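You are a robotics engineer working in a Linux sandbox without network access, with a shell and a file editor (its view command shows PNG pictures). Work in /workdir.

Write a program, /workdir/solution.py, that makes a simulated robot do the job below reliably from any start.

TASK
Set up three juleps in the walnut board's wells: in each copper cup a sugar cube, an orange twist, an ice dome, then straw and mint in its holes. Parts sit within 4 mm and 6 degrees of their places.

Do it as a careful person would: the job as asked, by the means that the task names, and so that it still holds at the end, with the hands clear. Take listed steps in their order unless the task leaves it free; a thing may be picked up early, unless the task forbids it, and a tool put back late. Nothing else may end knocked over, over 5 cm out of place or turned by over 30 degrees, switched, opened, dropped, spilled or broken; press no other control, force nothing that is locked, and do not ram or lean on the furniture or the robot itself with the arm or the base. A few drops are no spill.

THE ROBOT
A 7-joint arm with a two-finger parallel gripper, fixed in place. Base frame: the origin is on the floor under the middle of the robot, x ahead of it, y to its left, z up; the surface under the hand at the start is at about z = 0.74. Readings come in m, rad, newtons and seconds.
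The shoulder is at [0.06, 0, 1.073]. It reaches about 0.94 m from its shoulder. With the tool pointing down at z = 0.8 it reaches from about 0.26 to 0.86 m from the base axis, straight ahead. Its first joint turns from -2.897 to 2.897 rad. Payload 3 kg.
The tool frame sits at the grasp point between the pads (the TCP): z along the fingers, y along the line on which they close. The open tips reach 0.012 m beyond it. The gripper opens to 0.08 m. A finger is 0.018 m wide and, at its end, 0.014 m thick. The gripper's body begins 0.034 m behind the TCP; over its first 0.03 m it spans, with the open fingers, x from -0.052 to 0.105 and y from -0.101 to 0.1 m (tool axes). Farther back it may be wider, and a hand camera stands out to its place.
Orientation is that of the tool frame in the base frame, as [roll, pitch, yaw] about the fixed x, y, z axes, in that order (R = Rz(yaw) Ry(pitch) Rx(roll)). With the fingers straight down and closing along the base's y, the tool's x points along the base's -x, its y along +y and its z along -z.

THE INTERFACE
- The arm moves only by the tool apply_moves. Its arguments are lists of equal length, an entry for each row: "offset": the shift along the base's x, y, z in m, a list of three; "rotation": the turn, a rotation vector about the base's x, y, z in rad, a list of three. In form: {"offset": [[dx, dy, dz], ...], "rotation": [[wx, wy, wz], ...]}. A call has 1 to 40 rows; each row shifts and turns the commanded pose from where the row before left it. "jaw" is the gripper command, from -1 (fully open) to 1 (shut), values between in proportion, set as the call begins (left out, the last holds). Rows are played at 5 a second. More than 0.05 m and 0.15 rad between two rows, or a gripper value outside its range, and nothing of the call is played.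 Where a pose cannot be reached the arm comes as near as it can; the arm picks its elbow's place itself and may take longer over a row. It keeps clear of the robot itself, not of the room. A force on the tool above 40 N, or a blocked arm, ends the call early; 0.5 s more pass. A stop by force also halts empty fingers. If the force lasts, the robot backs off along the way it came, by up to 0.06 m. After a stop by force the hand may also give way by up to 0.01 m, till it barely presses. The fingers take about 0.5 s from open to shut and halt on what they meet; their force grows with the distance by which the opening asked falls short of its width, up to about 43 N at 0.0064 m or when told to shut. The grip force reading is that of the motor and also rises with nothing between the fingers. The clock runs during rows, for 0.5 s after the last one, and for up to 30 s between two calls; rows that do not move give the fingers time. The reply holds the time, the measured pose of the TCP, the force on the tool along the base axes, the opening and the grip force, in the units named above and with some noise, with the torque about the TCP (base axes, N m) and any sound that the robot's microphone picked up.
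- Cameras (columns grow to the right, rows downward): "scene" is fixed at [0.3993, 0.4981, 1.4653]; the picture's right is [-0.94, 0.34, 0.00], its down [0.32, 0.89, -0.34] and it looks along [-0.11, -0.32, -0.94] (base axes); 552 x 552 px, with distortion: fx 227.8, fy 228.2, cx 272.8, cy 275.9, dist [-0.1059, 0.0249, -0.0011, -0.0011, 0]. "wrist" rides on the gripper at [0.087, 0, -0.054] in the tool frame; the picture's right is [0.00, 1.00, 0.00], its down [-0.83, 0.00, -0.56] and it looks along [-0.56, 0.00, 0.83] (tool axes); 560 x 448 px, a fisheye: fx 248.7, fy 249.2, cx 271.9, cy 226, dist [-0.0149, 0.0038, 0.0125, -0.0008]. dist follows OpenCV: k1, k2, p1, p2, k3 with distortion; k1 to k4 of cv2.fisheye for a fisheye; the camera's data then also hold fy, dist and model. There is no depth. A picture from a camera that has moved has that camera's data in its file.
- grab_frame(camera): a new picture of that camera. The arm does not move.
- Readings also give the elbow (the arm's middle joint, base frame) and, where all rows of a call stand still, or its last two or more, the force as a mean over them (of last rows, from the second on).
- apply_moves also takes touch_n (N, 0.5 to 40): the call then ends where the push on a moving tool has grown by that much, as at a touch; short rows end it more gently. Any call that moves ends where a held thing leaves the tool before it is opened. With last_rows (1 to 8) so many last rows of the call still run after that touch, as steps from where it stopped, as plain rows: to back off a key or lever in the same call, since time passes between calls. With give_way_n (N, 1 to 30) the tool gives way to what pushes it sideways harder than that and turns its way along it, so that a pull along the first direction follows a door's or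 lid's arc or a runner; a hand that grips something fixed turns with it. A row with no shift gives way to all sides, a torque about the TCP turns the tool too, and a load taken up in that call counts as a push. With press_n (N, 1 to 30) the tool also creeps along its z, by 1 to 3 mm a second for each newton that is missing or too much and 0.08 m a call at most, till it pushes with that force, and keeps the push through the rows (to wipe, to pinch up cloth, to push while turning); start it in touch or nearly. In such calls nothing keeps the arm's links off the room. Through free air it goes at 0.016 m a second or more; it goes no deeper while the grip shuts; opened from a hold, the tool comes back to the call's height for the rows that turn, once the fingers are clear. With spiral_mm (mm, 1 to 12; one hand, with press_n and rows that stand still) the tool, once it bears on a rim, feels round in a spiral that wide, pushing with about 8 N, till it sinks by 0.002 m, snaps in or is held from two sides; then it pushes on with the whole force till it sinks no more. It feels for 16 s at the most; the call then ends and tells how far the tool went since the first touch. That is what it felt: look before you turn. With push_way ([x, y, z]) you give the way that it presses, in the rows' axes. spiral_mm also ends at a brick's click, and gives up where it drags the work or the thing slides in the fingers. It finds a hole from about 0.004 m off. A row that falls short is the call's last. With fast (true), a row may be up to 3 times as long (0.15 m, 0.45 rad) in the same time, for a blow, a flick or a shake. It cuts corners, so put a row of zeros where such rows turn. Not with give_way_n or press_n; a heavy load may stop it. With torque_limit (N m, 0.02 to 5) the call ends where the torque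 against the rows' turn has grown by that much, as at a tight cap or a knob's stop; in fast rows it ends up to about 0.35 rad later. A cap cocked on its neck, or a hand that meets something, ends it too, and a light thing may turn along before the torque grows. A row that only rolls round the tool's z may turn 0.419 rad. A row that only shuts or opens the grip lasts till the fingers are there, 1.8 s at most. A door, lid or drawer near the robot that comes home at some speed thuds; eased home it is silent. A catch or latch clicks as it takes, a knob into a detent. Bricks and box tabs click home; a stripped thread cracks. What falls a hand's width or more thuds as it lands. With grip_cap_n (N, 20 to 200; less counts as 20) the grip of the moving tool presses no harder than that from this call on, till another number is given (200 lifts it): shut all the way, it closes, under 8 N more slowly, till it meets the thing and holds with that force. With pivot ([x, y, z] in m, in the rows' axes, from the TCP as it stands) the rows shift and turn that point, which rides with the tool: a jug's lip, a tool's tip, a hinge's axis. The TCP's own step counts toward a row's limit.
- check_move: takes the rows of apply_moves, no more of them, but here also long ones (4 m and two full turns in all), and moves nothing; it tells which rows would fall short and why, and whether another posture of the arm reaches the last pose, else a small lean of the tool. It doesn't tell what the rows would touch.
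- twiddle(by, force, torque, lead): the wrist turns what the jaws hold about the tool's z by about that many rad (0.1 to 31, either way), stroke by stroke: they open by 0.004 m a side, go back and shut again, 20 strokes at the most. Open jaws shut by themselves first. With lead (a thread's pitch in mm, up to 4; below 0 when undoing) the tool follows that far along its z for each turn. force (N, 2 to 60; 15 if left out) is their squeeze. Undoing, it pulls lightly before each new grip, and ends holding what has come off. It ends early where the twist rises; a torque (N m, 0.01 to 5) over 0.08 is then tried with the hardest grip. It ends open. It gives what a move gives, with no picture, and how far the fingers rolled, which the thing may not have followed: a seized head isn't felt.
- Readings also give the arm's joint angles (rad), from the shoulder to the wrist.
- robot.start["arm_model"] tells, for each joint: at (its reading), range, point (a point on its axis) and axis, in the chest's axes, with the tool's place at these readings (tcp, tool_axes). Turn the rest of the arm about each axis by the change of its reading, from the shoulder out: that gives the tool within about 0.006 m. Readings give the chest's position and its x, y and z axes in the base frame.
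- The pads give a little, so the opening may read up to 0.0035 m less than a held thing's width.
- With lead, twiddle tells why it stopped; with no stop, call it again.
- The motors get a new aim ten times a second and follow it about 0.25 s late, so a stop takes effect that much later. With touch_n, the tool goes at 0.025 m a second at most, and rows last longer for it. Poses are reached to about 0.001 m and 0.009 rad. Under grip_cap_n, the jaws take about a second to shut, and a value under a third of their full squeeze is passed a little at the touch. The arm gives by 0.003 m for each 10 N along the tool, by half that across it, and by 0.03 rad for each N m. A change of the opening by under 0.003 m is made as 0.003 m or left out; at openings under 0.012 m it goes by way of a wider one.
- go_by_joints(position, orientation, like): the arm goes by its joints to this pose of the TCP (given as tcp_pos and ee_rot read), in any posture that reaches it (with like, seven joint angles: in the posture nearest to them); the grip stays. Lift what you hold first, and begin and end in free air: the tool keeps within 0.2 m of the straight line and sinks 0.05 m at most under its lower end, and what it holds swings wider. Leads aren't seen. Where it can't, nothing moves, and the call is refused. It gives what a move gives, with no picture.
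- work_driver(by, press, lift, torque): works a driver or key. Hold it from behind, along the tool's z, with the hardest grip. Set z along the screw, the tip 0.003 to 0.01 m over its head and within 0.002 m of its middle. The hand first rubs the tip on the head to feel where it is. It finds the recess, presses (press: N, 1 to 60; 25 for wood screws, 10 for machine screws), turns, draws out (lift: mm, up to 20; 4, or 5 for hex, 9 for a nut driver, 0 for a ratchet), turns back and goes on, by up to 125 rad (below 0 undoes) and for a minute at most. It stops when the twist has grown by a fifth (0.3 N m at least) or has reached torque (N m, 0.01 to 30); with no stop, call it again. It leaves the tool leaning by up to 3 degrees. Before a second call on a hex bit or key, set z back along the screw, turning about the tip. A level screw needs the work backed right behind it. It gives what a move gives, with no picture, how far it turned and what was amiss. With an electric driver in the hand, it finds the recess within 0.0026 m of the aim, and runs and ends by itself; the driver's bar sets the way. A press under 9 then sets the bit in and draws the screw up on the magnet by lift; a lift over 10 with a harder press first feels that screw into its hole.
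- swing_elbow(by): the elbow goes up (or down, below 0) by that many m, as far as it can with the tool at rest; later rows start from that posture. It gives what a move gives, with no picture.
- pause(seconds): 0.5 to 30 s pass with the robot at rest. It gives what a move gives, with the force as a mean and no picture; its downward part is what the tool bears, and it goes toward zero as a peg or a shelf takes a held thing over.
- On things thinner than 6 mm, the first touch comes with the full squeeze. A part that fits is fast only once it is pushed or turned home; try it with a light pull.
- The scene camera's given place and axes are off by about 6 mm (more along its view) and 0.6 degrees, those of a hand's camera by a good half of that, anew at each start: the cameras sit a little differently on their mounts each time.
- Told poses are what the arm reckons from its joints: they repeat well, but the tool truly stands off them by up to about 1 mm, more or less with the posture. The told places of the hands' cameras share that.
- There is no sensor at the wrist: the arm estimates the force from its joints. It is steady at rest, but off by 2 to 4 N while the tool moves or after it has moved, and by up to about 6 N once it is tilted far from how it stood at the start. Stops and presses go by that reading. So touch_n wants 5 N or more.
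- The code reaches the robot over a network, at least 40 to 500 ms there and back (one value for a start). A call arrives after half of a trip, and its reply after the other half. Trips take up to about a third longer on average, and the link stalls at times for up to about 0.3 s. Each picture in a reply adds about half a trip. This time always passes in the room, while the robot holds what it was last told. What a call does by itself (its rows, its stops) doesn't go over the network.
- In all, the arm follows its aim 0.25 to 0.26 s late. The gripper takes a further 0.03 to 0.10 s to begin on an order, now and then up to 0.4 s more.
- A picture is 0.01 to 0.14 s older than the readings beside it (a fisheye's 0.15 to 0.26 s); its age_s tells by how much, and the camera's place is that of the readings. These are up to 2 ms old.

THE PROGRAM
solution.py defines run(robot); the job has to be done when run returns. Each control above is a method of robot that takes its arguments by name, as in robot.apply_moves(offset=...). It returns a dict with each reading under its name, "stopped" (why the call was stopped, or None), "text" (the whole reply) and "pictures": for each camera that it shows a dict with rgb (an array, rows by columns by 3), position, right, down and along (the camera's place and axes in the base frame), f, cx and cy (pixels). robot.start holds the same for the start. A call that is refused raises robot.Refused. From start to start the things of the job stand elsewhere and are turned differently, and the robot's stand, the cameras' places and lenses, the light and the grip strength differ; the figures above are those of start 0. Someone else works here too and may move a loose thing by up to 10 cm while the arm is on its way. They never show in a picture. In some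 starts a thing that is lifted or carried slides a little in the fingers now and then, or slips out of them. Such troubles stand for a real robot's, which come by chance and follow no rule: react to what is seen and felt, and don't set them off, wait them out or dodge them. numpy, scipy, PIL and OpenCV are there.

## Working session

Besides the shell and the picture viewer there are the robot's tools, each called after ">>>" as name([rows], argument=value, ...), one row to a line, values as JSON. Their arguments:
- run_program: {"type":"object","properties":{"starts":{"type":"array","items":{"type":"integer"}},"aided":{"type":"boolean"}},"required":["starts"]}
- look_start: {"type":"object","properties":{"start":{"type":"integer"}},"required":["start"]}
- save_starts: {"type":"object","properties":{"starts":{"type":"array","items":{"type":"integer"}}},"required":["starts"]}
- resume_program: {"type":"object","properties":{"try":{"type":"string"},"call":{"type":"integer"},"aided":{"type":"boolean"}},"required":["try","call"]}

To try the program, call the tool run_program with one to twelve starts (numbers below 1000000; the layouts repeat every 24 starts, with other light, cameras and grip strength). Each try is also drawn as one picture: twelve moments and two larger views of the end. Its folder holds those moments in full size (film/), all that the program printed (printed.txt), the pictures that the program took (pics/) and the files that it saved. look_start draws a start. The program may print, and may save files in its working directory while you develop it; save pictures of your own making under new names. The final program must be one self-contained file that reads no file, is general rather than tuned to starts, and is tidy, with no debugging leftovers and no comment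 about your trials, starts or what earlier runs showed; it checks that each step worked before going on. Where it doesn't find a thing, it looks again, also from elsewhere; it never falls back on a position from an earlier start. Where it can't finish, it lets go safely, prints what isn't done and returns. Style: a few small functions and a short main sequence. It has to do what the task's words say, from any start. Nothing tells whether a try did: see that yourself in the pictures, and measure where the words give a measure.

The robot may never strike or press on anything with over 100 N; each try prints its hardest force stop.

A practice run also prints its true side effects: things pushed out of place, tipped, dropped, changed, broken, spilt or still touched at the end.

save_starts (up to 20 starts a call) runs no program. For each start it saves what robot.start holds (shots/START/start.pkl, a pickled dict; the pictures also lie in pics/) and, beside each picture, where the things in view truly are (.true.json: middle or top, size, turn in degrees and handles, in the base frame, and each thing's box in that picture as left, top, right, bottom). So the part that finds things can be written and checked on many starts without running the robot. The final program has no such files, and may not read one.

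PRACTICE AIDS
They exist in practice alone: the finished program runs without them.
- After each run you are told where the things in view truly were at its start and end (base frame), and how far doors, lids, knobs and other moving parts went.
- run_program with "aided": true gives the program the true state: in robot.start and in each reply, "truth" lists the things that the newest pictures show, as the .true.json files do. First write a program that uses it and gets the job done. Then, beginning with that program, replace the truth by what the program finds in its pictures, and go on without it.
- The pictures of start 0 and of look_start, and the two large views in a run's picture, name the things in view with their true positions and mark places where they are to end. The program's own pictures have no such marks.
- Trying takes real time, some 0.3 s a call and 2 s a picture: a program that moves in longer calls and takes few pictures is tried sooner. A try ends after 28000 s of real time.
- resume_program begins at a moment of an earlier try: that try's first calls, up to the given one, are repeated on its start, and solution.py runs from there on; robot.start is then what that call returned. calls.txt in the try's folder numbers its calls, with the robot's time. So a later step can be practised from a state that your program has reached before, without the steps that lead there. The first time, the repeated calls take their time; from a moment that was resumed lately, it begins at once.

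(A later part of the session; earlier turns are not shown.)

```bash
cd /workdir && cat src/h_plan.py; cat t203.py t192.py; cat dev.py; cat exp/t1.py
```

```text
# ------------------------------------------------------------------ choosing a grip

def tips(pose):
    """The corners of the fingertips, seen along the line on which they close."""
    return pose([[-PAD[0], 0, FINGERTIP], [PAD[0], 0, FINGERTIP]])


def grasp_on(kind, tilt, yaw):
    """The tool's pose in a part's frame. Leaves, and things taken aslant, are held nearer to the fingertips."""
    if kind in (CUBE, TWIST):
        return Pose((kind.grip - PAD[2] + (0.004 if kind is CUBE else 0.008) * abs(tilt)) * UP, facing(yaw, tilt)).backed(PAD[2])
    return Pose(kind.grip * UP, facing(yaw, tilt)).backed(0.004 * (kind is MINT or abs(tilt) > 0.5))


def girth(part, tool):
    """How wide a part is between the pads of a tool at this pose. A stalk's crown is a little flattened."""
    return part.kind.width * (1 - 0.2 * (part.kind is MINT) * (part.way @ tool.R[:, 1]) ** 2)


def crown_grasps(stalk):
    """Tool poses that take a lying stalk by its leaves from any side, with the fingers beside its stem,
    each with a cost for how near to the pads' edges it holds them, and for holding them aslant."""
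    crown, options = stalk.pose(CROWN * UP), []
    for yaw, tilt, roll in product(ALL_ROUND, np.outer([1, -1], [0.04, 0.12, 0.2, 0.32, 0.5, 0.75]).flat, (0.0, 0.2, -0.2)):
        R = facing(yaw, tilt) @ turn([roll, 0.0, 0.0])
        if stalk.way @ R[:, 2] < -0.8:
            continue
        stem = np.outer(np.linspace(-0.06, -0.01, 26), stalk.way @ R)
        stem = stem[np.abs(stem[:, 1]) > 0.012]
        slant = 0.5 * abs(roll) + 1.5 * ramp(abs(stalk.way @ R[:, 1]), 0.28, 0.45)
        for aside, depth in product((0.0, 0.005, -0.005, 0.0085, -0.0085), (0.001, 0.0065, 0.01)):
            pose = Pose(crown - R @ [aside, 0.0, depth], R)
            beside = np.maximum(np.abs(stem[:, 0] + aside) - PAD[0], stem[:, 2] + depth - FINGERTIP)
            if (beside[np.abs(stem[:, 1]) < 0.036] > STEM_RADIUS + 0.0007).all():
                options.append((pose, slant + 80 * abs(aside) + 100 * depth + 3 * (abs(aside) + depth > 0.0135)))
    return options


def side_grasps(part):
    """Tool poses that take a fallen cup or dome across its axis."""
    return [(part.pose @ grasp_on(part.kind, tilt, yaw), 0.0)
            for tilt, yaw in product(np.outer([1, -1], [1.0, 1.3, 1.6, 1.9, 2.2]).flat, part.kind.sides)]


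def parting(kind):
    """The opening that lets go of a part."""
    return kind.opening if kind in (CUP, DOME, MINT) else kind.width + 0.005


def release_pose(kind, seat, grasp):
    """The tool's pose for letting go of a part over its seat, the fingertips just clear of the cup or the straw."""
    pose = seat @ grasp
    if kind is STRAW:
        return pose.shifted(UP * max(seat.p[2] + STRAW.grip - 0.003 - pose.p[2], 0.0))
    if kind is CUP or (kind is MINT and abs(pose.R[:, 0] @ seat.R[:, 0]) > 0.99):
        return pose
    top = seat.p[2] + (STICK + 0.003 if kind is MINT else CUP_HEIGHT - kind.seat[2] + 0.0015)
    return pose.shifted(UP * (top - tips(pose)[:, 2].min()))


def clear_of_counter(pose, opening):
    """The tool's pose, raised if the hand would touch the counter at this opening."""
    return pose.shifted(UP * max(COUNTER + 0.002 - pose(hand_skin(opening))[:, 2].min(), 0.0))


def sight_line(grasp):
    """Points between the camera and the foot of a held stick, in the tool frame."""
    return np.linspace(LENS, grasp.inverse()(0.03 * UP), 40)[:-4]


class Planner:
    """Weighs tool poses by the room round the hand and by the arm's reach."""
    LIMIT = 11.0

    def __init__(self, joints, relief):
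        self.joints, self.relief, self.shunned = joints, relief, []

    def cost(self, pose, hand):
        lean = np.arccos(np.clip(-pose.R[2, 2], -1, 1))
        if lean > 1.55:
            return np.inf
        failed = sum(np.linalg.norm(pose.p - other.p) < 0.012 and np.abs(pose.R - other.R).max() < 0.4
                     for other in self.shunned)
        return max(self.relief.fine(pose(hand)), self.relief.fine(pose.backed(0.04)(hand))) + 0.3 * lean ** 2 + 3 * failed

    def strain(self, pose, rise):
        """The cost of reaching a pose, and the same pose this much higher, with the arm."""
        postures = []
        for near in (pose, pose.backed(0.03), pose.shifted(rise * UP)):
            postures.append(self.joints.solve(near))
            if postures[-1] is None:
                return np.inf
        forearm = self.joints.forearm(postures[0])
        return self.relief.fine(forearm) + 0.3 * self.relief.fine(forearm - 0.03 * UP) + self.joints.unease(postures[0])

    def costs(self, poses, hand, rise=0.025):
        """The cost of each pose; those out of reach, and those much worse than the best, count as impossible."""
        costs, best = np.array([self.cost(pose, hand) for pose in poses]), np.inf
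        for k in np.argsort(costs):
            costs[k] += self.strain(poses[k], rise) if costs[k] < min(self.LIMIT, best + 4) else np.inf
            best = min(best, costs[k])
        return np.where(costs < self.LIMIT, costs, np.inf)

    def best(self, options, opening):
        """The least cost among poses that each bring a cost of their own, and the pose that has it."""
        hand, best = hand_skin(opening), (np.inf, None)
        for pose, cost in sorted(options, key=lambda option: option[1]):
            for weigh in (lambda: self.cost(pose, hand), lambda: self.strain(pose, 0.02)):
                cost += weigh() if cost < min(best[0], self.LIMIT) else np.inf
            if cost < min(best[0], self.LIMIT):
                best = (cost, pose)
        return best

    def grasp(self, part, seat, at_pick, at_seat):
        """The cost of the best way to take a part to its seat, the grasp, and the seat's turn that goes with it,
        given what else stands about at either end."""
        kind, best = part.kind, (np.inf, None, 0.0)
        yaws, rise = np.array(kind.sides), 0.07 if kind in (DOME, STRAW, MINT) else 0.025
        spin = np.abs(wrap(yaws[:, None] - yaws))
        alike = part.fallen | (np.abs(wrap(spin, 2 * np.pi / kind.turns)) < 1e-6)
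        turning = np.where(alike, 0.0 if kind.turns == ROUND else 0.3 * (spin > 0.1), np.inf)
        picking, seating = self.among(at_pick), self.among(at_seat)
        for rank, tilt in enumerate(kind.tilts):
            grasps = [grasp_on(kind, tilt, yaw) for yaw in yaws]
            slant = 0.15 * rank + 1.5 * (kind in (CUBE, TWIST) and rank > 0)
            if slant < best[0]:
                pick = picking.costs([part.pose @ grasp for grasp in grasps], hand_skin(kind.opening)) + slant
                if pick.min() < best[0]:
                    hand = np.vstack([hand_skin(parting(kind))] + [sight_line(grasps[0])] * (kind is MINT))
                    total = pick[:, None] + turning + seating.costs([release_pose(kind, seat, g) for g in grasps], hand, rise)
                    i, j = np.unravel_index(total.argmin(), total.shape)
                    best = min(best, (total[i, j], grasps[i], yaws[j] - yaws[i]), key=lambda option: option[0])
        return best

    def stirring(self, seat, tilt):
        """The least cost of stirring round a seat with a stalk that is held at this tilt, and the tool's axes for it."""
        grasps = [grasp_on(MINT, tilt, yaw) for yaw in ALL_ROUND]
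        roaming = np.vstack([hand_skin(MINT.width) + way @ grasps[0].R for way in 0.016 * circle(4)])
        costs = self.costs([seat @ grasp for grasp in grasps], roaming, 0.11)
        return costs.min(), seat.R @ grasps[costs.argmin()].R

    def poker(self, stalk, seat):
        """The cost of the best way to take a stalk and stir round a seat with it, the grasp, and the tool's axes there."""
        best = (np.inf, None, None)
        for tilt in (0.75, 0.62, 0.9, 1.1):
            grasps = [grasp_on(MINT, tilt, yaw) for yaw in ALL_ROUND]
            pick = self.costs([stalk.pose @ grasp for grasp in grasps], hand_skin(MINT.opening)) + tilt
            if pick.min() < best[0]:
                work, axes = self.stirring(seat, tilt)
                best = min(best, (pick.min() + work, grasps[pick.argmin()], axes), key=lambda option: option[0])
        return best

    def raking(self, stalk):
        """The cost and the way of a thin tip that takes a lying stalk to where its leaves are easy to grip.
        The tip pushes it backward by its head, or rolls it round its foot by its neck."""
        start = Pose(at_height(stalk.foot, 0.0), turn(bearing(stalk.way) * UP))
        lying, bends = start.inverse() @ stalk.pose, np.array([0.35, 0.7, 1.1])
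        body, head, neck = lying(skin(MINT, 0.003)), lying(STICK * UP) - 0.01 * UP, lying(0.085 * UP) - 0.006 * UP
        grips = [(start.inverse() @ pose, cost) for pose, cost in crown_grasps(stalk) if cost < 0.8][::7]
        fouled, best = self.relief.fouls(start(body)), (np.inf, [])
        for touch, gap, moves in ((head, [0.0045, 0, 0], product((0.04, 0.08), (0, *bends[:2], *-bends[:2]))),
                                  (neck, [0, -0.008, 0], product([0], bends)), (neck, [0, 0.008, 0], product([0], -bends))):
            work = self.stirring(Pose(start(touch + gap), np.eye(3)), 0.75)[0]
            for back, angle in moves:
                frames = [start @ Pose(-share * back * heading(share * angle / 2), turn(share * angle * UP))
                          for share in np.linspace(0, 1, 7)]
                way = [start(touch + gap)] + [frame(touch) for frame in frames]
                cost = (0.5 * (work + self.relief.fine(np.array(way))) + 10 * back * abs(angle)
                        + 10 * (max(self.relief.fouls(frame(body)) for frame in frames) - fouled)
                        + 5 * np.mean(~self.relief.counter[self.relief.cells(frames[-1](body))]))
                if cost < best[0]:
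                    grip = self.best([(frames[-1] @ pose, own) for pose, own in grips], MINT.opening)[0]
                    best = min(best, (cost + min(grip, self.LIMIT), way), key=lambda option: option[0])
        return best

    def among(self, parts):
        """A planner for which these parts stand about."""
        planner = copy(self)
        planner.relief = copy(self.relief).stand(parts)
        return planner
from dev import *
r=Run('064_start170')
ims=[]
for f in r.F:
    if 1587<=f['call']<=1604 or 1636<=f['call']<=1641:
        ims.append(label(r.rgb(f),f['call']))
print(len(ims))
save('a.png',tile(ims[:9],3))
P=[r.pic(f) for f in r.F if 1594<=f['call']<=1600]
for p in find(MINT,P,np.array([0.58,0.17,0.75]),0.06): print(p.foot*1e3,p.pose(CROWN*UP)*1e3,p.way,p.quality)
from dev import *
for s in ALL:
    d,parts=scene(s); o,n=d['o'],d['n']; c=o-0.1*heading(n)-0.03*heading(n+np.pi/2)
    rel=Relief(d['points'],d['plain'],parts,o,heading(n))
    sp=rel.open_spots()[:16]
    print(s%24,'parts %.2f'%max(apart(p.middle,c) for p in parts),np.round([apart(x,c) for x in sp],2))
import glob,pickle,time,sys
exec(''.join(open(f).read() for f in sorted(glob.glob('/workdir/src/*.py'))))
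COUNTER=0.74
def loadset(s,mount=None):
    d=pickle.load(open(f'/workdir/data/s{s}.pkl','rb'))
    if mount is None:
        try: mount=pickle.load(open('/workdir/data/mounts.pkl','rb'))[s]
        except Exception: mount=np.zeros(6)
    white=white_of([v['pic'] for v in d['views']])
    P=[Picture(v['pic'],Pose(v['p'],v['R']),v['width'],mount,white) for v in d['views']]
    return P,d
def truth(d,name): return [t for t in d['truth'] if name in t['name']]
def save(f,im): cv2.imwrite('/workdir/v/'+f,np.clip(im,0,255).astype(np.uint8)[...,::-1] if im.ndim==3 else np.clip(im,0,255).astype(np.uint8))
def tile(ims,cols):
    ims=list(ims)
    while len(ims)%cols: ims.append(np.zeros_like(ims[0]))
    return np.vstack([np.hstack(ims[i:i+cols]) for i in range(0,len(ims),cols)])
np.set_printoptions(linewidth=170,suppress=True,precision=2)
class Run:
    def __init__(s,name):
        s.dir=glob.glob(f'/workdir/runs/{name}*')[0] if '_' not in name else '/workdir/runs/'+name
        s.L=pickle.load(open(s.dir+'/log.pkl','rb')); s.F=s.L['frames']
        names=sorted(glob.glob(s.dir+'/pics/*_wrist.png'),key=lambda n:int(n.split('/')[-1].split('_')[0]))[1:]
        for f,n in zip(s.F,names): f['file']=n
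    def rgb(s,f): return cv2.imread(f['file'])[...,::-1]
    def pic(s,f): return Picture({**f['cam'],'rgb':s.rgb(f)},Pose(f['p'],f['R']),f['width'],s.L['mount'],s.L['white'])
    def sel(s,tag=None,kind=None,well=None): return [f for f in s.F if (tag is None or f['tag']==tag) and (kind is None or f['step'] and kind in f['step'][0]) and (well is None or f['step'] and f['step'][1]==well)]
def label(im,t):
    im=np.ascontiguousarray(im).astype(np.uint8); cv2.putText(im,str(t),(3,13),0,0.45,(255,255,0),1); return im
NM={'cup':CUP,'cube':CUBE,'twist':TWIST,'dome':DOME,'straw':STRAW,'mint':MINT,'board':BOARD}
def true_part(t):
    k=next((k for n,k in NM.items() if n in t['name'] and 'block' not in t['name']),None)
    if k is None: return None
    return Part(k,np.array(t['centre'])-UP*(k.outline[-1][0]/2 if k.outline else 0.011),np.radians(t['yaw']))
def relief_of(r):
    rel=Relief.__new__(Relief); rel.grid=Grid(r.L['middle'],0.8,0.002); rel.fixed=r.L['fixed']; return rel
import os
def scene(s):
    f=f'/workdir/data/scene{s}.pkl'
    if os.path.exists(f): d=pickle.load(open(f,'rb'))
    else:
        r=Run(sorted(os.path.basename(os.path.dirname(x)) for x in glob.glob(f'/workdir/runs/*_start{s}/log.pkl'))[-1])
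        P=[r.pic(f) for f in r.F if not f['step']][-31:]; o,n=r.L['middle'],r.L['far']; mid=o-0.1*heading(n)-0.03*heading(n+np.pi/2)
        parts=[(k.name,f.pose.p,f.pose.R) for k in KINDS for f in find(k,P,mid,0.45)[:3]]
        d=dict(o=o,n=n,parts=parts,points=surfaces(P),plain=plain_marble(P,o),start=r.L['start']); pickle.dump(d,open(f,'wb'))
    parts=[]
    for name,p,R in d['parts']:
        q=Part([k for k in KINDS if k.name==name][0],p); q.pose=Pose(p,R); parts.append(q)
    return d,parts
ALL=[72,73,74,3,100,101,102,103,104,105,106,107,108,109,110,111,16,17,18,19,20,21,22,23]
def sweep_of(s):
    d,parts=scene(s); r=Run(os.path.basename(d['run'])); r.L['mount']=d['mount']
    return [r.pic(f) for f in r.F if f['tag']=='survey'][-31:]
def ortho(P,mid,far,reach,cell,z=COUNTER+0.01):
    n=int(reach/cell); v,u=np.mgrid[-n:n,-n:n]*cell
    pts=np.float32(at_height(mid,z)+u[...,None]*heading(far-np.pi/2)-v[...,None]*heading(far))
    tot=w=0
    for p in P:
        px,wt=p.view_of(pts); wt=(wt/20)**6
        tot=tot+p.at(np.float32(p.rgb),px)*wt[...,None]; w=w+wt
    return tot/(w[...,None]+1e-20)

SPOTS = {(0.2304, 0.3809): (0.42, 0.25), (0.257, 0.3904): (0.44, 0.17), (0.4335, 0.2179): (0.36, 0.44)}
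_whole = _run
def _run(robot):
    spot = SPOTS.get(tuple(robot.start['tcp_pos'][:2]))
    if not spot: return _whole(robot)
    a = Hand(robot); rng = np.random.default_rng(1); spot = np.r_[spot, COUNTER]; t0 = time.time(); out = LOG['drops'] = []
    fresh = [t for t in robot.start['truth'] if t['name'] == 'orange twist']
    def up(p, R): return Pose(at_height(p, 0.99), R)
    def aligned(t):
        az = a.joints.azimuth(np.array(t['centre'])); return az + wrap(np.radians(t['yaw']) + np.pi / 2 - az - 0.5, np.pi) + 0.5
    def jaw(width, cap, rows=2): a.play(*[a.aim] * rows, jaw=float(np.clip(1 - width / 0.04, -1, 1)), grip_cap_n=cap)
    t, far, n = fresh.pop(), True, 0
    while time.time() - t0 < 2000:
        c = np.array(t['centre']); rel, deep = rng.integers(4), rng.integers(2)
        floor = COUNTER + FLOOR * far
        G = Pose(at_height(c, floor + TWIST.grip - 0.0016 * deep + 0.0003 * rng.normal()), facing(aligned(t)))
        a.open(TWIST.opening)
        a.move(*([up(*a.aim), up(*G)] if far else []), G.shifted(0.012 * UP))
        if not a.feel(G) and np.linalg.norm(a.pose.p - G.p) > 0.003: say('touch')
        a.open(TWIST.pinch); a.play(a.aim); z = a.pose.p[2] - floor
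        E = Pose(spot + 0.008 * rng.uniform(-1, 1) * heading(rng.uniform(0, 6)) + (z + 0.093) * UP, facing(a.joints.azimuth(spot) + 0.5 + rng.uniform(-0.3, 0.3)))
        trip = rng.random() < 0.2
        if trip and not far: a.move(up(*a.aim), Pose(up(*E).p, turn(0.9 * UP) @ E.R), up(*E))
        a.move(*([up(*a.aim), up(*E)] if far else []), E, E, E, E); far = False; lean = a.pose.R[2, :2] * 1e3
        near = lambda T, p: min([q for q in T if q['name'] == 'orange twist'], key=lambda q: apart(np.array(q['centre']), p), default=None)
        h = near(robot.grab_frame(camera='wrist')['truth'], spot); w, f = a.width, a.squeeze
        [lambda: jaw(0.0194, 20), lambda: jaw(0.05, 20), lambda: jaw(0.06, 200), lambda: jaw(0.0165, 20)][rel]()
        a.play(a.aim.shifted(0.01 * UP)); w2 = a.width
        u = near(robot.grab_frame(camera='wrist')['truth'], spot)
        if u is None or apart(np.array(u['centre']), spot) > 0.07:
            say('lost')
            if not fresh: break
            t, far = fresh.pop(), True; continue
        if h and h['centre'][2] > 0.8 and u['centre'][2] < 0.76:
            d = (np.array(u['centre']) - h['centre']) @ a.pose.R * 1e3
            out.append((rel, deep, z * 1e3, w * 1e3, f, t['tilt'], h['tilt'], u['tilt'], d[0], d[1], (u['yaw'] - h['yaw'] + 180) % 360 - 180, w2 * 1e3, trip, *lean, len(fresh)))
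            say('DROP', np.array(out[-1]))
        t = u
```

```bash
cd /workdir && sed -n 1,75p src/a_geom.py; head -c 1500 runs/064_start144/log.txt; echo; cat exp/log.py | head -70; ls exp; grep -l -i "twist" exp/*.py
```

```text
"""Sets up three juleps in the walnut board's wells, as the recipe card shows them.

The hand camera surveys the counter and finds the parts. Each part is then looked at closely, gripped in
a way that keeps the hand clear at both ends, put in its place and checked there.
"""
from collections import namedtuple
from contextlib import suppress
from copy import copy
from itertools import chain, islice, product

import cv2
import numpy as np
from scipy import ndimage
from scipy.optimize import least_squares, minimize
from scipy.spatial.transform import Rotation

UP = np.array([0.0, 0.0, 1.0])
TOOL_DOWN = np.diag([-1.0, 1.0, -1.0])
LENS = np.array([0.087, 0.0, -0.054])      # the hand camera's nominal place in the tool frame
PAD = (0.009, 0.0092, 0.0094)              # a finger pad's half width, thickness and reach beyond the TCP
FINGERTIP = 0.012

COUNTER = 0.74
FLOOR = 0.004                              # the thickness of a cup's floor, of the dish and of the ice pan
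BOARD_SIZE = (0.135, 0.0475, 0.022)        # half length, half width, height
WELL_PITCH, WELL_RADIUS, WELL_DEPTH = 0.088, 0.0264, 0.010
CUP_HEIGHT, CUP_MOUTH, CUP_FOOT, CUP_INSIDE = 0.095, 0.0282, 0.0251, 0.022
HOLE_HEIGHT, HOLE_DEPTH, HOLE_OFFSET, HOLE_RADIUS = 0.078, 0.056, 0.0125, 0.0041
HOLE_PLAY = 0.0027                         # of a stalk, from the middle of a dome's hole to each of its four walls
CUBE_SIDE, TWIST_TOP = 0.015, 0.0115
STICK, CROWN = 0.1245, 0.110               # the length of a straw or stalk; where a stalk's leaves sit
STRAW_RADIUS, STEM_RADIUS = 0.0035, 0.0022
BLOCK_DEPTH = 0.03                         # of the holes in which straws and stalks are stored
POKE_HEIGHT = 0.0028                       # of a stalk's tip over a cup's floor while it nudges

# outline: (height, radius) pairs. seat: where its foot belongs, in the frame of what carries it.
# grip: the height at which it is held. tilts: of the tool against its axis, the best first.
# sides: the yaws at which it can be gripped. turns: in how many positions round its axis it looks the same.
# width: between the pads. pinch: the opening asked to hold it. opening: to reach round it.
Kind = namedtuple("Kind", "name outline seat grip tilts sides turns width pinch opening")
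ROUND = 24
ALL_ROUND = tuple(np.arange(ROUND) * 2 * np.pi / ROUND)
BOARD = Kind("walnut board", None, None, None, None, None, 2, None, None, None)
CUP = Kind("copper cup", ((0, 0.026), (CUP_HEIGHT, 0.030)), (0, 0, BOARD_SIZE[2] - WELL_DEPTH),
           0.084, (0, 0.2, -0.2, 0.4, 0.6, 0.8, 1.0), ALL_ROUND, ROUND, 0.0585, 0.054, 0.072)
CUBE = Kind("sugar cube", ((0, 0.0105), (CUBE_SIDE, 0.0105)), (0, -0.009, FLOOR),
            0.0178, (0, 0.2, -0.2, 0.3, -0.3), ALL_ROUND[::6], 4, 0.0144, 0.011, 0.024)
TWIST = Kind("orange twist", ((0, 0.012), (0.014, 0.012)), (0, 0.0095, FLOOR),
             0.0153, (0, 0.2, -0.2, 0.3, -0.3), ALL_ROUND[::12], 1, 0.0144, 0.011, 0.023)
DOME = Kind("ice dome", ((0, 0.023), (0.05, 0.026), (0.052, 0.029), (0.066, 0.026), (0.076, 0.016), (0.08, 0.003)),
            (0, 0, 0.045), 0.056, (0, 0.15, -0.15, 0.3, -0.3, 0.55, 0.8, 1.0), ALL_ROUND[1::2], 2, 0.056, 0.051, 0.068)
STRAW = Kind("straw", ((0, STRAW_RADIUS), (STICK, STRAW_RADIUS)), (HOLE_OFFSET, 0, HOLE_HEIGHT - HOLE_DEPTH),
             0.113, (0, 0.2, -0.15, 0.4, 0.6), ALL_ROUND, ROUND, 0.007, 0.0069, 0.018)
MINT = Kind("mint stalk", ((0, STEM_RADIUS), (0.098, STEM_RADIUS), (0.103, 0.012), (CROWN, 0.0155), (0.118, 0.012),
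                           (STICK, 0.003)), (-HOLE_OFFSET, 0, HOLE_HEIGHT - HOLE_DEPTH),
            CROWN, (0, 0.3, 0.75, 0.9, 0.62, 1.1, 1.3, 1.45), ALL_ROUND, ROUND, 0.030, 0.026, 0.039)
KINDS = (BOARD, CUP, CUBE, TWIST, DOME, STRAW, MINT)


# ------------------------------------------------------------------ geometry

def unit(v):
    v = np.asarray(v, float)
    return v / (np.linalg.norm(v, axis=-1, keepdims=True) + 1e-12)


def turn(vector):
    return cv2.Rodrigues(np.asarray(vector, float))[0]


def turn_vector(matrix):
    return Rotation.from_matrix(matrix).as_rotvec()


def wrap(angle, period=2 * np.pi):
   3    7.9 STOP  stopped in row 1: the force on the tool changed by as much as was asked; the commanded pose now lies on the row's line, as far along as the tool got [-0.7, -2.6, 2.3] [0.6155, 0.3476, 0.7704]
   3    7.9 touch
  10   17.1 lost
  13   23.9 STOP  stopped in row 1: the force on the tool changed by as much as was asked; the commanded pose now lies on the row's line, as far along as the tool got [-1.4, -2.1, 3.8] [0.5812, 0.3167, 0.7703]
  13   23.9 touch
  20   32.6 lost
  23   39.2 STOP  stopped in row 1: the force on the tool changed by as much as was asked; the commanded pose now lies on the row's line, as far along as the tool got [0.1, -1.3, 1.5] [0.5456, 0.2842, 0.7704]
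  23   39.2 touch
  30   47.8 lost
  30   47.8 END real 33



# ---------------------------------------------------------------- development log
import pickle, sys, traceback, time
np.set_printoptions(linewidth=200, suppress=True, precision=1)
LOG = dict(frames=[], events=[], calls=[], tag=[], truth={})
_out = open('log.txt', 'w')
def say(*a):
    _print('%4d %6.1f' % (len(LOG['calls']), LOG['calls'][-1]['time_s'] if LOG['calls'] else 0), *a, file=_out, flush=True)
_print = print
def print(*a):
    say('PRINT', *a)
NAMES = {'copper cup': 'cup', 'sugar cube': 'cube', 'orange twist': 'twist', 'ice dome': 'dome', 'straw': 'straw', 'mint stalk': 'mint', 'walnut board': 'board'}
def true_of(part, at=None):
    at = part.middle if at is None else at
    T = [t for t in LOG.get('T', []) if NAMES[part.kind.name] in t['name'] and 'block' not in t['name']]
    return min(T, key=lambda t: np.linalg.norm(t['centre'] - at), default=None)
def versus(part):
    t = true_of(part)
    if t is None: return 'no truth'
    return 'true-est %s yaw %.0f tilt %d' % ((t['centre'] - part.middle) * 1e3, np.degrees(wrap(np.radians(t['yaw']) - part.yaw, 2 * np.pi / part.kind.turns)), t['tilt'])
class Spy:
    def __init__(s, robot): s.r = robot; s.start = robot.start; s.Refused = robot.Refused
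    def __getattr__(s, name):
        f = getattr(s.r, name)
        def call(**k):
            r = f(**k)
            LOG['calls'].append({**{q: r.get(q) for q in ('time_s', 'tcp_pos', 'ee_rot', 'contact_force', 'grip_width', 'finger_force', 'stopped', 'joint angles', 'sound')}, 'name': name, 'tag': '/'.join(LOG['tag'])})
            if r.get('time_s') is None: LOG['calls'][-1]['time_s'] = LOG['calls'][-2]['time_s']
            if name == 'grab_frame': LOG['T'] = r.get('truth', [])
            if r.get('stopped'): say('STOP', '/'.join(LOG['tag']), r['stopped'][:150], r.get('contact_force'), r.get('tcp_pos'))
            if name not in ('grab_frame', 'apply_moves'): say('CALL', name, r['text'][:100].replace('\n', ' '))
            elif 'short' in r['text']: say('SHORT', '/'.join(LOG['tag']), r['text'][:160].replace('\n', ' '))
            if r.get('sound'): say('SOUND', r['sound'])
            return r
        return call
def traced(name, after=None, owner=None):
    f = getattr(owner, name) if owner else globals()[name]
    def g(*a, **k):
        LOG['tag'].append(name)
        try: r = f(*a, **k)
        finally: LOG['tag'].pop()
        if after: after(r, *a, **k)
        return r
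    setattr(owner, name, g) if owner else globals().__setitem__(name, g)
def _frame(r, hand):
    rec = dict(call=len(LOG['calls']), p=hand.pose.p, R=hand.pose.R, width=hand.width, tag='/'.join(LOG['tag']), truth=LOG['T'], step=LOG.get('step'),
               load=hand.load and hand.load.kind.name, held=hand.load and tuple(hand.held), cam={k: v for k, v in r[0].items() if k != 'rgb'})
    LOG['frames'].append(rec); LOG['mount'], LOG['white'] = hand.mount, hand.white
    if hand.load:
        q = Part(hand.load.kind, [0, 0, 0]); q.pose = hand.pose @ hand.held; t = true_of(q)
        if t: say('   held', rec['tag'], 'off', (t['centre'] - q.middle) @ hand.pose.R * 1e3, 'tilt %d/%.0f' % (t['tilt'], np.degrees(np.arccos(min(q.way[2], 1)))), 'yaw %.0f' % np.degrees(wrap(np.radians(t['yaw']) - q.yaw, 2 * np.pi / q.kind.turns)), 'w %.1f f %.1f' % (hand.width * 1e3, hand.squeeze), 'level', turn_vector(q.pose.R @ turn(-q.yaw * UP))[:2] * 1e3 if q.way[2] > 0.99 else '')
def _inspect(r, counter, kind, well):
    seat = counter.place(kind, well); q = Part(kind, seat.p, bearing(seat.R[:, 0]))
    say('   inspect', kind.name, well, 'TRUE vs seat:', versus(q), '| seen', r and ('foot %s mid %s yaw %.1f tilt %.1f q %.2f' % ((r.foot - seat.p) @ seat.R * 1e3, (r.middle - q.middle) @ seat.R * 1e3, np.degrees(wrap(r.yaw - q.yaw, 2 * np.pi / kind.turns)), np.degrees(np.arccos(r.way[2])), r.quality)))
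    LOG['events'].append(('inspect', len(LOG['frames']), kind.name, well, tuple(seat), true_of(q)))
def _survey(c, hand):
    say('survey mount', hand.mount * 1e3, [(NAMES[k.name], sum(p.kind is k for p in c.loose)) for k in KINDS[1:]], 'board %.0f' % np.degrees(wrap(c.board.yaw - c.far + np.pi / 2)))
    LOG['counter'] = c
traced('frame', _frame, Hand)
traced('survey', _survey)
traced('inspect', _inspect)
traced('look_closely', lambda r, c, part, *a: say('   close', versus(part)))
traced('plan', lambda r, c, part, *a, **k: len(a) > 2 or say('   plan', part.middle * 1e3, '%.1f' % r[0], '' if r[1] is None else 'tilt %.2f' % np.arccos(-r[1].R[2, 2])), Counter)
traced('look_about', lambda r, c, kinds, spot: say('   about', [p.middle * 1e3 for p in c.loose if p.kind in kinds]), Counter)
traced('still_shows', lambda r, *a: r or say('   NOT THERE'))
traced('fit_held_cup', lambda r, pic, pose: say('   fit_cup q %.2f' % r.quality, 'moved', (r.foot - pose.p) @ pic.tool.R * 1e3, versus(r)))
def _level(r, h, axes): say('   level', (h.pose.R[:, 2] - axes[:, 2]) * 1e3, (told_axes(LOG['frames'][-1]['cam']).T @ tool_from_camera(h.sights)[0])[:, 2] * 1e3 - axes[:, 2] * 1e3)
traced('level', _level, Hand)
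traced('settle', lambda r, h, goal, *a: say('   settle', (goal.p - (h.pose @ h.held).p)[:2] * 1e3), Hand)
c1.py
common.py
d1.py
d2.py
e1.py
e2.py
e3.py
e4.py
e5.py
e6.py
e7.py
h.py
k1.py
l1.py
l2.py
l3.py
log.py
m1.py
m2.py
m3.py
m4.py
m5.py
m6.py
n1.py
n2.py
n3.py
p1.py
r1.py
s1.py
s2.py
s3.py
s4.py
s5.py
spiral.py
sv.py
t1.py
x.py
exp/d1.py
exp/d2.py
exp/e1.py
exp/e3.py
exp/k1.py
exp/log.py
exp/n1.py
exp/p1.py
exp/t1.py
```

```bash
cd /workdir && cat src/b_arm.py; cat src/f_peek.py; cat t200.py
```

```text
# ------------------------------------------------------------------ the arm

class Kinematics:
    """The arm's joints, to tell beforehand which poses it can reach."""

    def __init__(self, start):
        model = start["arm_model"]
        chest = np.array(start["chest position"])
        self.zero = np.array(model["at"])
        self.limits = np.array(model["range"])
        self.points = np.array(model["point"]) + chest
        self.axes = unit(model["axis"])
        self.tcp = np.array(model["tcp"]) + chest
        self.tool = Rotation.from_euler("xyz", start["ee_rot"]).as_matrix()
        self.shoulder = self.points[0]

    def forward(self, q):
        R, t, points, axes = np.eye(3), np.zeros(3), [], []
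        for point, axis, angle in zip(self.points, self.axes, q - self.zero):
            points.append(R @ point + t)
            axes.append(R @ axis)
            R = R @ turn(axis * angle)
            t = points[-1] - R @ point
        return R @ self.tcp + t, R @ self.tool, np.array(points), np.array(axes)

    def azimuth(self, p):
        return bearing(p - self.shoulder)

    def split(self, pose):
        """A tool orientation as its lean from straight down and a yaw within the last joint's range."""
        lean = swing(-UP, pose.R[:, 2])
        yaw = bearing(-(turn(-lean) @ pose.R)[:, 0])
        middle = self.azimuth(pose.p) - self.limits[6].mean()
        return lean, middle + wrap(yaw - middle)

    def swivel(self, q):
        """How far the elbow is swung aside from its highest place."""
        shoulder, elbow, wrist = self.forward(q)[2][[0, 3, 4]]
        normal = unit(np.cross(wrist - shoulder, elbow - shoulder))
        return np.arcsin(abs(normal[2]) / np.hypot(*unit(wrist - shoulder)[:2]) / 1.001)

    def wound_up(self, q):
        """Tells whether the elbow is swung far aside, the shoulder near its stop, or the wrist flipped over."""
        return self.swivel(q) > 0.5 or abs(q[0]) > 2.6 or (q[5] < 0 and abs(q[4]) > 1)

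    def swings_low(self, q, goal):
        """Tells whether the way to a pose rolls a nearly straight wrist, which swings the elbow out, with the forearm low."""
        end = self.solve(goal)
        return (end is not None and abs(end[4] - q[4]) > 0.7 and min(end[5], q[5]) < 0.6
                and self.forearm(end)[:, 2].min() < COUNTER + 0.2)

    @staticmethod
    def unease(q):
        """A cost for an elbow that is stretched or folded, and for a wrist so straight that it may flip over."""
        return 2 * ramp(q[3], 0.8, 0.5) + 2 * ramp(q[3], 2.7, 3.0) + 2 * ramp(q[5], 0.25, -0.1)

    def forearm(self, q):
        """Points round the forearm, which bends to one side between its two ends."""
        _, _, points, axes = self.forward(q)
        rim = circle(16) @ turn(swing(UP, axes[5])).T
        sections = ((0.0, -0.045, 0.13, 0.054), (0.04, 0.05, 0.125, 0.044), (0.08, 0.04, 0.115, 0.042),
                    (0.12, 0.0, 0.1, 0.046), (0.16, -0.05, 0.085, 0.055), (0.21, -0.055, 0.06, 0.055))
        return np.vstack([points[4] - back * axes[4] + side * axes[5] + radius * rim
                          for back, first, last, radius in sections for side in np.arange(first, last + 0.006, 0.012)])

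    def solve(self, pose):
        """Elbow-up joint angles for a pose, or None where it lies out of easy reach."""
        low, high = self.limits[:, 0] + 0.06, self.limits[:, 1] - 0.06
        low[[2, 3, 5]], high[2] = (-0.1, 0.56, -0.2), 0.1
        azimuth = self.azimuth(pose.p)
        q = np.array([azimuth, 0.4, 0.0, 1.9, 0.0, 0.8, azimuth - self.split(pose)[1]])
        for _ in range(60):
            q = np.clip(q, low, high)
            here, axes_now, points, axes = self.forward(q)
            error = np.r_[pose.p - here, 0.3 * turn_vector(pose.R @ axes_now.T)]
            if np.linalg.norm(error) < 5e-4:
                return q
            J = np.vstack([np.cross(axes, here - points).T, 0.3 * axes.T])
            step = J.T @ np.linalg.solve(J @ J.T + 2e-4 * np.eye(6), error)
            J[:, ((q <= low) & (step < 0)) | ((q >= high) & (step > 0))] = 0.0
            step = J.T @ np.linalg.solve(J @ J.T + 2e-4 * np.eye(6), error)
            q = q + step * min(1.0, 0.4 / (np.abs(step).max() + 1e-9))
        return None


class Arm:
    """Moves the tool to absolute poses and keeps the newest readings."""

    def __init__(self, robot):
        self.robot = robot
        self.joints = Kinematics(robot.start)
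        self.read(robot.start)
        self.aim, self.resting = self.pose, False

    def read(self, reply):
        self.pose = Pose(np.array(reply["tcp_pos"]), Rotation.from_euler("xyz", reply["ee_rot"]).as_matrix())
        self.q, self.stopped = np.array(reply["joint angles"]), reply.get("stopped")
        self.width, self.squeeze = reply["grip_width"], reply["finger_force"]

    def steps(self, start, end, stride):
        """Poses from start to end, near enough to each other to be rows."""
        (lean0, yaw0), (lean1, yaw1) = self.joints.split(start), self.joints.split(end)
        angle = np.linalg.norm(lean1 - lean0) + abs(yaw1 - yaw0)
        count = int(np.ceil(max(np.linalg.norm(end.p - start.p) / stride, angle / 0.14, 1)))
        return [Pose(start.p + (end.p - start.p) * s,
                     turn(lean0 + (lean1 - lean0) * s) @ facing(yaw0 + (yaw1 - yaw0) * s))
                for s in np.arange(1, count + 1) / count]

    def miss(self):
        """How far the tool stands from its aim, a turn of a tenth of a radian counting as a centimetre."""
        return max(np.linalg.norm(self.pose.p - self.aim.p), 0.1 * np.linalg.norm(turn_vector(self.pose.R @ self.aim.R.T)))

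    def play(self, *poses, stride=0.04, **options):
        """Sends the rows that lead through the poses; tells whether they all ran."""
        path = [self.aim]
        for pose in poses:
            path += self.steps(path[-1], pose, stride)
        self.resting = len(poses) > 2 and poses[-1] is poses[-3]
        for first in range(0, len(path) - 1, 40):
            part = path[first:first + 41]
            self.read(self.robot.apply_moves(
                offset=[(b.p - a.p).tolist() for a, b in zip(part, part[1:])],
                rotation=[turn_vector(b.R @ a.R.T).tolist() for a, b in zip(part, part[1:])], **options))
            self.aim = part[-1]
            if self.stopped or self.miss() > 0.012:
                self.aim, self.resting = self.pose, False
                return False
        return True

    def move(self, *poses, **options):
        """Goes through the poses, making up for a small shortfall; tells whether the last one was reached."""
        for _ in range(3):
            if not self.play(*poses, **options):
                return False
            if self.miss() < 0.002:
                return True
            self.aim, poses = self.pose, poses[-1:]
        return False

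    def feel(self, *poses):
        """Goes slowly through the poses; tells whether it got there without touching anything."""
        return self.play(*poses, touch_n=6)

    def rest(self):
        if not self.resting:
            self.play(self.aim, self.aim, self.aim)

    def open(self, width, rows=2):
        self.play(*[self.aim] * rows, jaw=float(np.clip(1 - width / 0.04, -1, 1)), grip_cap_n=20)
        self.resting = False

    def by_joints(self, pose):
        """Goes to a pose in free air and takes the elbow-up posture there."""
        like = self.joints.solve(pose)
        if like is not None:
            with suppress(self.robot.Refused):
                self.read(self.robot.go_by_joints(position=pose.p.tolist(), like=like.tolist(),
                                                  orientation=Rotation.from_matrix(pose.R).as_euler("xyz").tolist()))
                self.aim, self.resting = self.pose, False

    def raise_elbow(self):
        if self.joints.swivel(self.q) > 0.15:
            with suppress(self.robot.Refused):
                self.read(self.robot.swing_elbow(by=0.2))
                self.move(self.aim)


# ------------------------------------------------------------------ looking into a cup

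# Places and directions on a cup's floor are complex numbers. An edge model lists places, heights and normals.

def cube_edges():
    points, normals = rectangle(CUBE_SIDE / 2, CUBE_SIDE / 2, 0.001)
    return points @ [1, 1j, 0], np.full(len(points), CUBE_SIDE), normals @ [1, 1j, 0]


def twist_edges(roll=0.0):
    """The edges of the coiled peel that show from above, when it has rolled this far round its axis."""
    radius, pitch, band, first, last = 0.0072, 0.00925, 0.0074, -0.1, 12.1

    def along(angle):
        return pitch * (angle - (first + last) / 2) / (2 * np.pi)

    rim, flat, across = np.arange(first, last, 0.14), np.arange(-1, 6) * np.pi - roll, np.linspace(-0.35, 0.35, 6) * band
    lines = np.r_[first, last, flat[(flat > first + 0.3) & (flat < last - 0.3)]]
    rim = rim[np.abs(np.sin(rim + roll)) > 0.55]
    angle = np.r_[rim, rim, np.repeat(lines, len(across))]
    x = along(angle) + np.r_[np.repeat([-band / 2, band / 2], len(rim)), np.tile(across, len(lines))]
    normals = np.r_[np.tile(radius * np.sin(rim + roll) + 0.5j * pitch / np.pi, 2), np.full(len(lines) * len(across), 1j)]
    above = np.arange(3)[:, None] * 2 * np.pi + (-angle - roll) % (2 * np.pi) - roll
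    hidden = ((above > first) & (above < last) & (np.abs(along(above) - x) < band / 2 + 0.001)).any(0)
    shown = ~hidden | (np.sin(angle + roll) > -0.15)
    return ((x + 1j * radius * np.cos(angle + roll))[shown], radius * (1 + np.sin(angle + roll))[shown],
            (normals / np.abs(normals))[shown])


class Peek:
    """A cup's floor as one picture shows it: the edges on it with their doubled angles, and how grey it is."""

    def __init__(self, picture, floor):
        self.grid, self.lens = Grid(np.zeros(2), 0.033, 0.0003), floor.inverse()(picture.place)
        pixels = picture.pixels(floor(self.grid.points(0.0)))
        tones = cv2.remap(np.float32(picture.rgb), pixels, None, cv2.INTER_CUBIC) @ [[1, 6, 0], [1, -6, -6], [1, 0, 6]]
        dx, dy = (ndimage.gaussian_filter(tones, (1.1, 1.1, 0), order=order) for order in ((0, 1, 0), (1, 0, 0)))
        edges = ((dx + 1j * dy) ** 2).sum(2)
        edges /= ndimage.gaussian_filter(np.abs(edges), 5) + 2 * np.median(np.abs(edges)) + 1e-6
        grey = ramp(ndimage.gaussian_filter(picture.at(picture.red, pixels), 2), 0.3, 0.05)
        self.layers = np.float32(np.dstack([edges.real, edges.imag, grey]))

    def at(self, places, heights):
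        lens = complex(*self.lens[:2])
        seen = lens + (places - lens) * self.lens[2] / (self.lens[2] - heights)
        return Picture.at(self.layers, self.grid.cells(np.stack([seen.real, seen.imag], -1)))

    def score(self, model, places, yaws, grey):
        """How well an edge model fits at these places and yaws, with a weight for being greyer than what is round it."""
        points, heights, normals = model
        turned = np.exp(1j * yaws)[:, None]
        found, wanted = self.at(places[:, None] + turned * points, heights), (turned * normals) ** 2
        inner, outer = (self.at(places[:, None] + turned * points[::4] * scale, heights[::4])[..., 2].mean(1)
                        for scale in (0.65, 1.3))
        return (np.sqrt(np.maximum(found[..., 0] * wanted.real + found[..., 1] * wanted.imag, 0.0)).mean(1)
                + grey * (inner - 0.5 * outer - 1))


def match(peeks, model, grey):
    """The best score of an edge model on a cup's floor, with its place and yaw."""
    steps, around = np.arange(-0.018, 0.0181, 0.001), np.array(list(product((-1, 0, 1), repeat=3)))
    places, yaws = (grid.ravel() for grid in np.meshgrid(steps + 1j * steps[:, None], np.arange(-7, 8) * 0.12))
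    inside = np.abs(places[:, None] + np.exp(1j * yaws)[:, None] * model[0][::5]).max(1) < CUP_INSIDE + 0.003
    places, yaws = places[inside], yaws[inside]
    for step in (0.5, 0.3, 0.2, 0.12, 0.07, 0.0):
        scores = np.mean([peek.score(model, places, yaws, grey) for peek in peeks], axis=0)
        top = np.argsort(-scores)[:int(60 * step) + 1]
        places = (places[top, None] + 0.001 * step * (around @ [1, 1j, 0])).ravel()
        yaws = (yaws[top, None] + 0.1 * step * around[:, 2]).ravel()
    return scores.max(), places[0], yaws[0]


def fit_in_cup(kind, pictures, floor):
    """The cube or twist that lies on a cup's floor."""
    model, grey = (cube_edges(), 0.5) if kind is CUBE else (twist_edges(), 0.0)
    score, place, yaw = match([Peek(picture, floor) for picture in pictures], model, grey)
    return Part(kind, floor([place.real, place.imag, 0.0]), bearing(floor.R[:, 0]) + yaw, quality=score)
from dev import *
rows=[]
for d in sorted(glob.glob('runs/05[159]_start*')+glob.glob('runs/063_start*')+glob.glob('runs/04[37]_start*')):
    try: r=Run(d[5:])
    except Exception: continue
    E=[e for e in r.L['events'] if e[0]=='see']
    for i,f in enumerate(r.F[:-1]):
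        if f['load']=='orange twist' and f['tag']=='drop_in' and r.F[i+1]['load'] is None:
            after=[e for e in E if e[1]>i][:1]
            if not after or after[0][1]-i>5: continue
            e=after[0]; fl=Pose(*e[3])
            def near(name,T,z=None):
                T=[t for t in T if name in t['name'] and apart(np.array(t['centre']),fl.p)<0.03]; return T[0] if T else None
            tw=near('twist',f['truth']); cup=near('cup',f['truth']) or near('cup',e[5]); tw2=near('twist',e[5]); cu2=near('cube',e[5])
            before=[x for x in E if x[1]<=i and apart(x[3][0],fl.p)<0.01]
            cu=near('cube',f['truth']) or (before and near('cube',before[-1][5]))
            if not(tw and cup and tw2 and cu): continue
            fl=Pose(at_height(np.array(cup['centre']),0),fl.R); loc=lambda t:fl.inverse()(np.array(t['centre']))*1e3
            yaw=lambda t,n:np.degrees(wrap(np.radians(t['yaw'])-bearing(fl.R[:,0]),2*np.pi/n))
            lean=np.degrees(turn_vector(swing(-UP,f['R'][:,2]) if 0 else turn(swing(-UP,f['R'][:,2]))))@fl.R
            rows.append((d[5:],*loc(tw),yaw(tw,1),tw['tilt'],*loc(cu)[:2],yaw(cu,4),*loc(tw2)[:2],tw2['tilt'],*lean[:2],*(loc(cu2)[:2]-loc(cu)[:2] if cu2 else (0,0)),f['width']*1e3,np.sign(f['R'][:,0]@fl.R[:,0]))); sz=tw['size']
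pickle.dump(rows,open('/tmp/tw.pkl','wb')); print(len(rows),sz)
print('run x y z yaw tilt | cube x y yaw | after x y tilt | lean | cube moved | w side')
for x in rows:
    if x[11]>5: print(x[0],np.round(x[1:],1))
A=np.array([x[1:] for x in rows]); ok=A[:,10]<=5
print(np.percentile(A[ok],[5,25,50,75,95],axis=0).round(1))
im=np.full((600,1200,3),255,np.uint8)
for a in A:
    c=(255,0,0) if a[10]>5 else (0,150,0)
    cv2.circle(im,(int(300+a[0]*50),int(300-(a[1]-9)*80)),5,c,-1)
    gap=a[1]-a[6]-7.5*(np.cos(np.radians(a[7]))+abs(np.sin(np.radians(a[7]))))
    cv2.circle(im,(int(900+(gap-10)*50),int(300-(a[1]-9)*80)),5,c,-1)
for k in range(-3,4):
    cv2.putText(im,str(9+k),(0,300-80*k),0,0.5,(0,0,0)); cv2.putText(im,str(k),(300+50*k,595),0,0.5,(0,0,0)); cv2.putText(im,str(10+k),(900+50*k,595),0,0.5,(0,0,0))
save('a.png',im)
```

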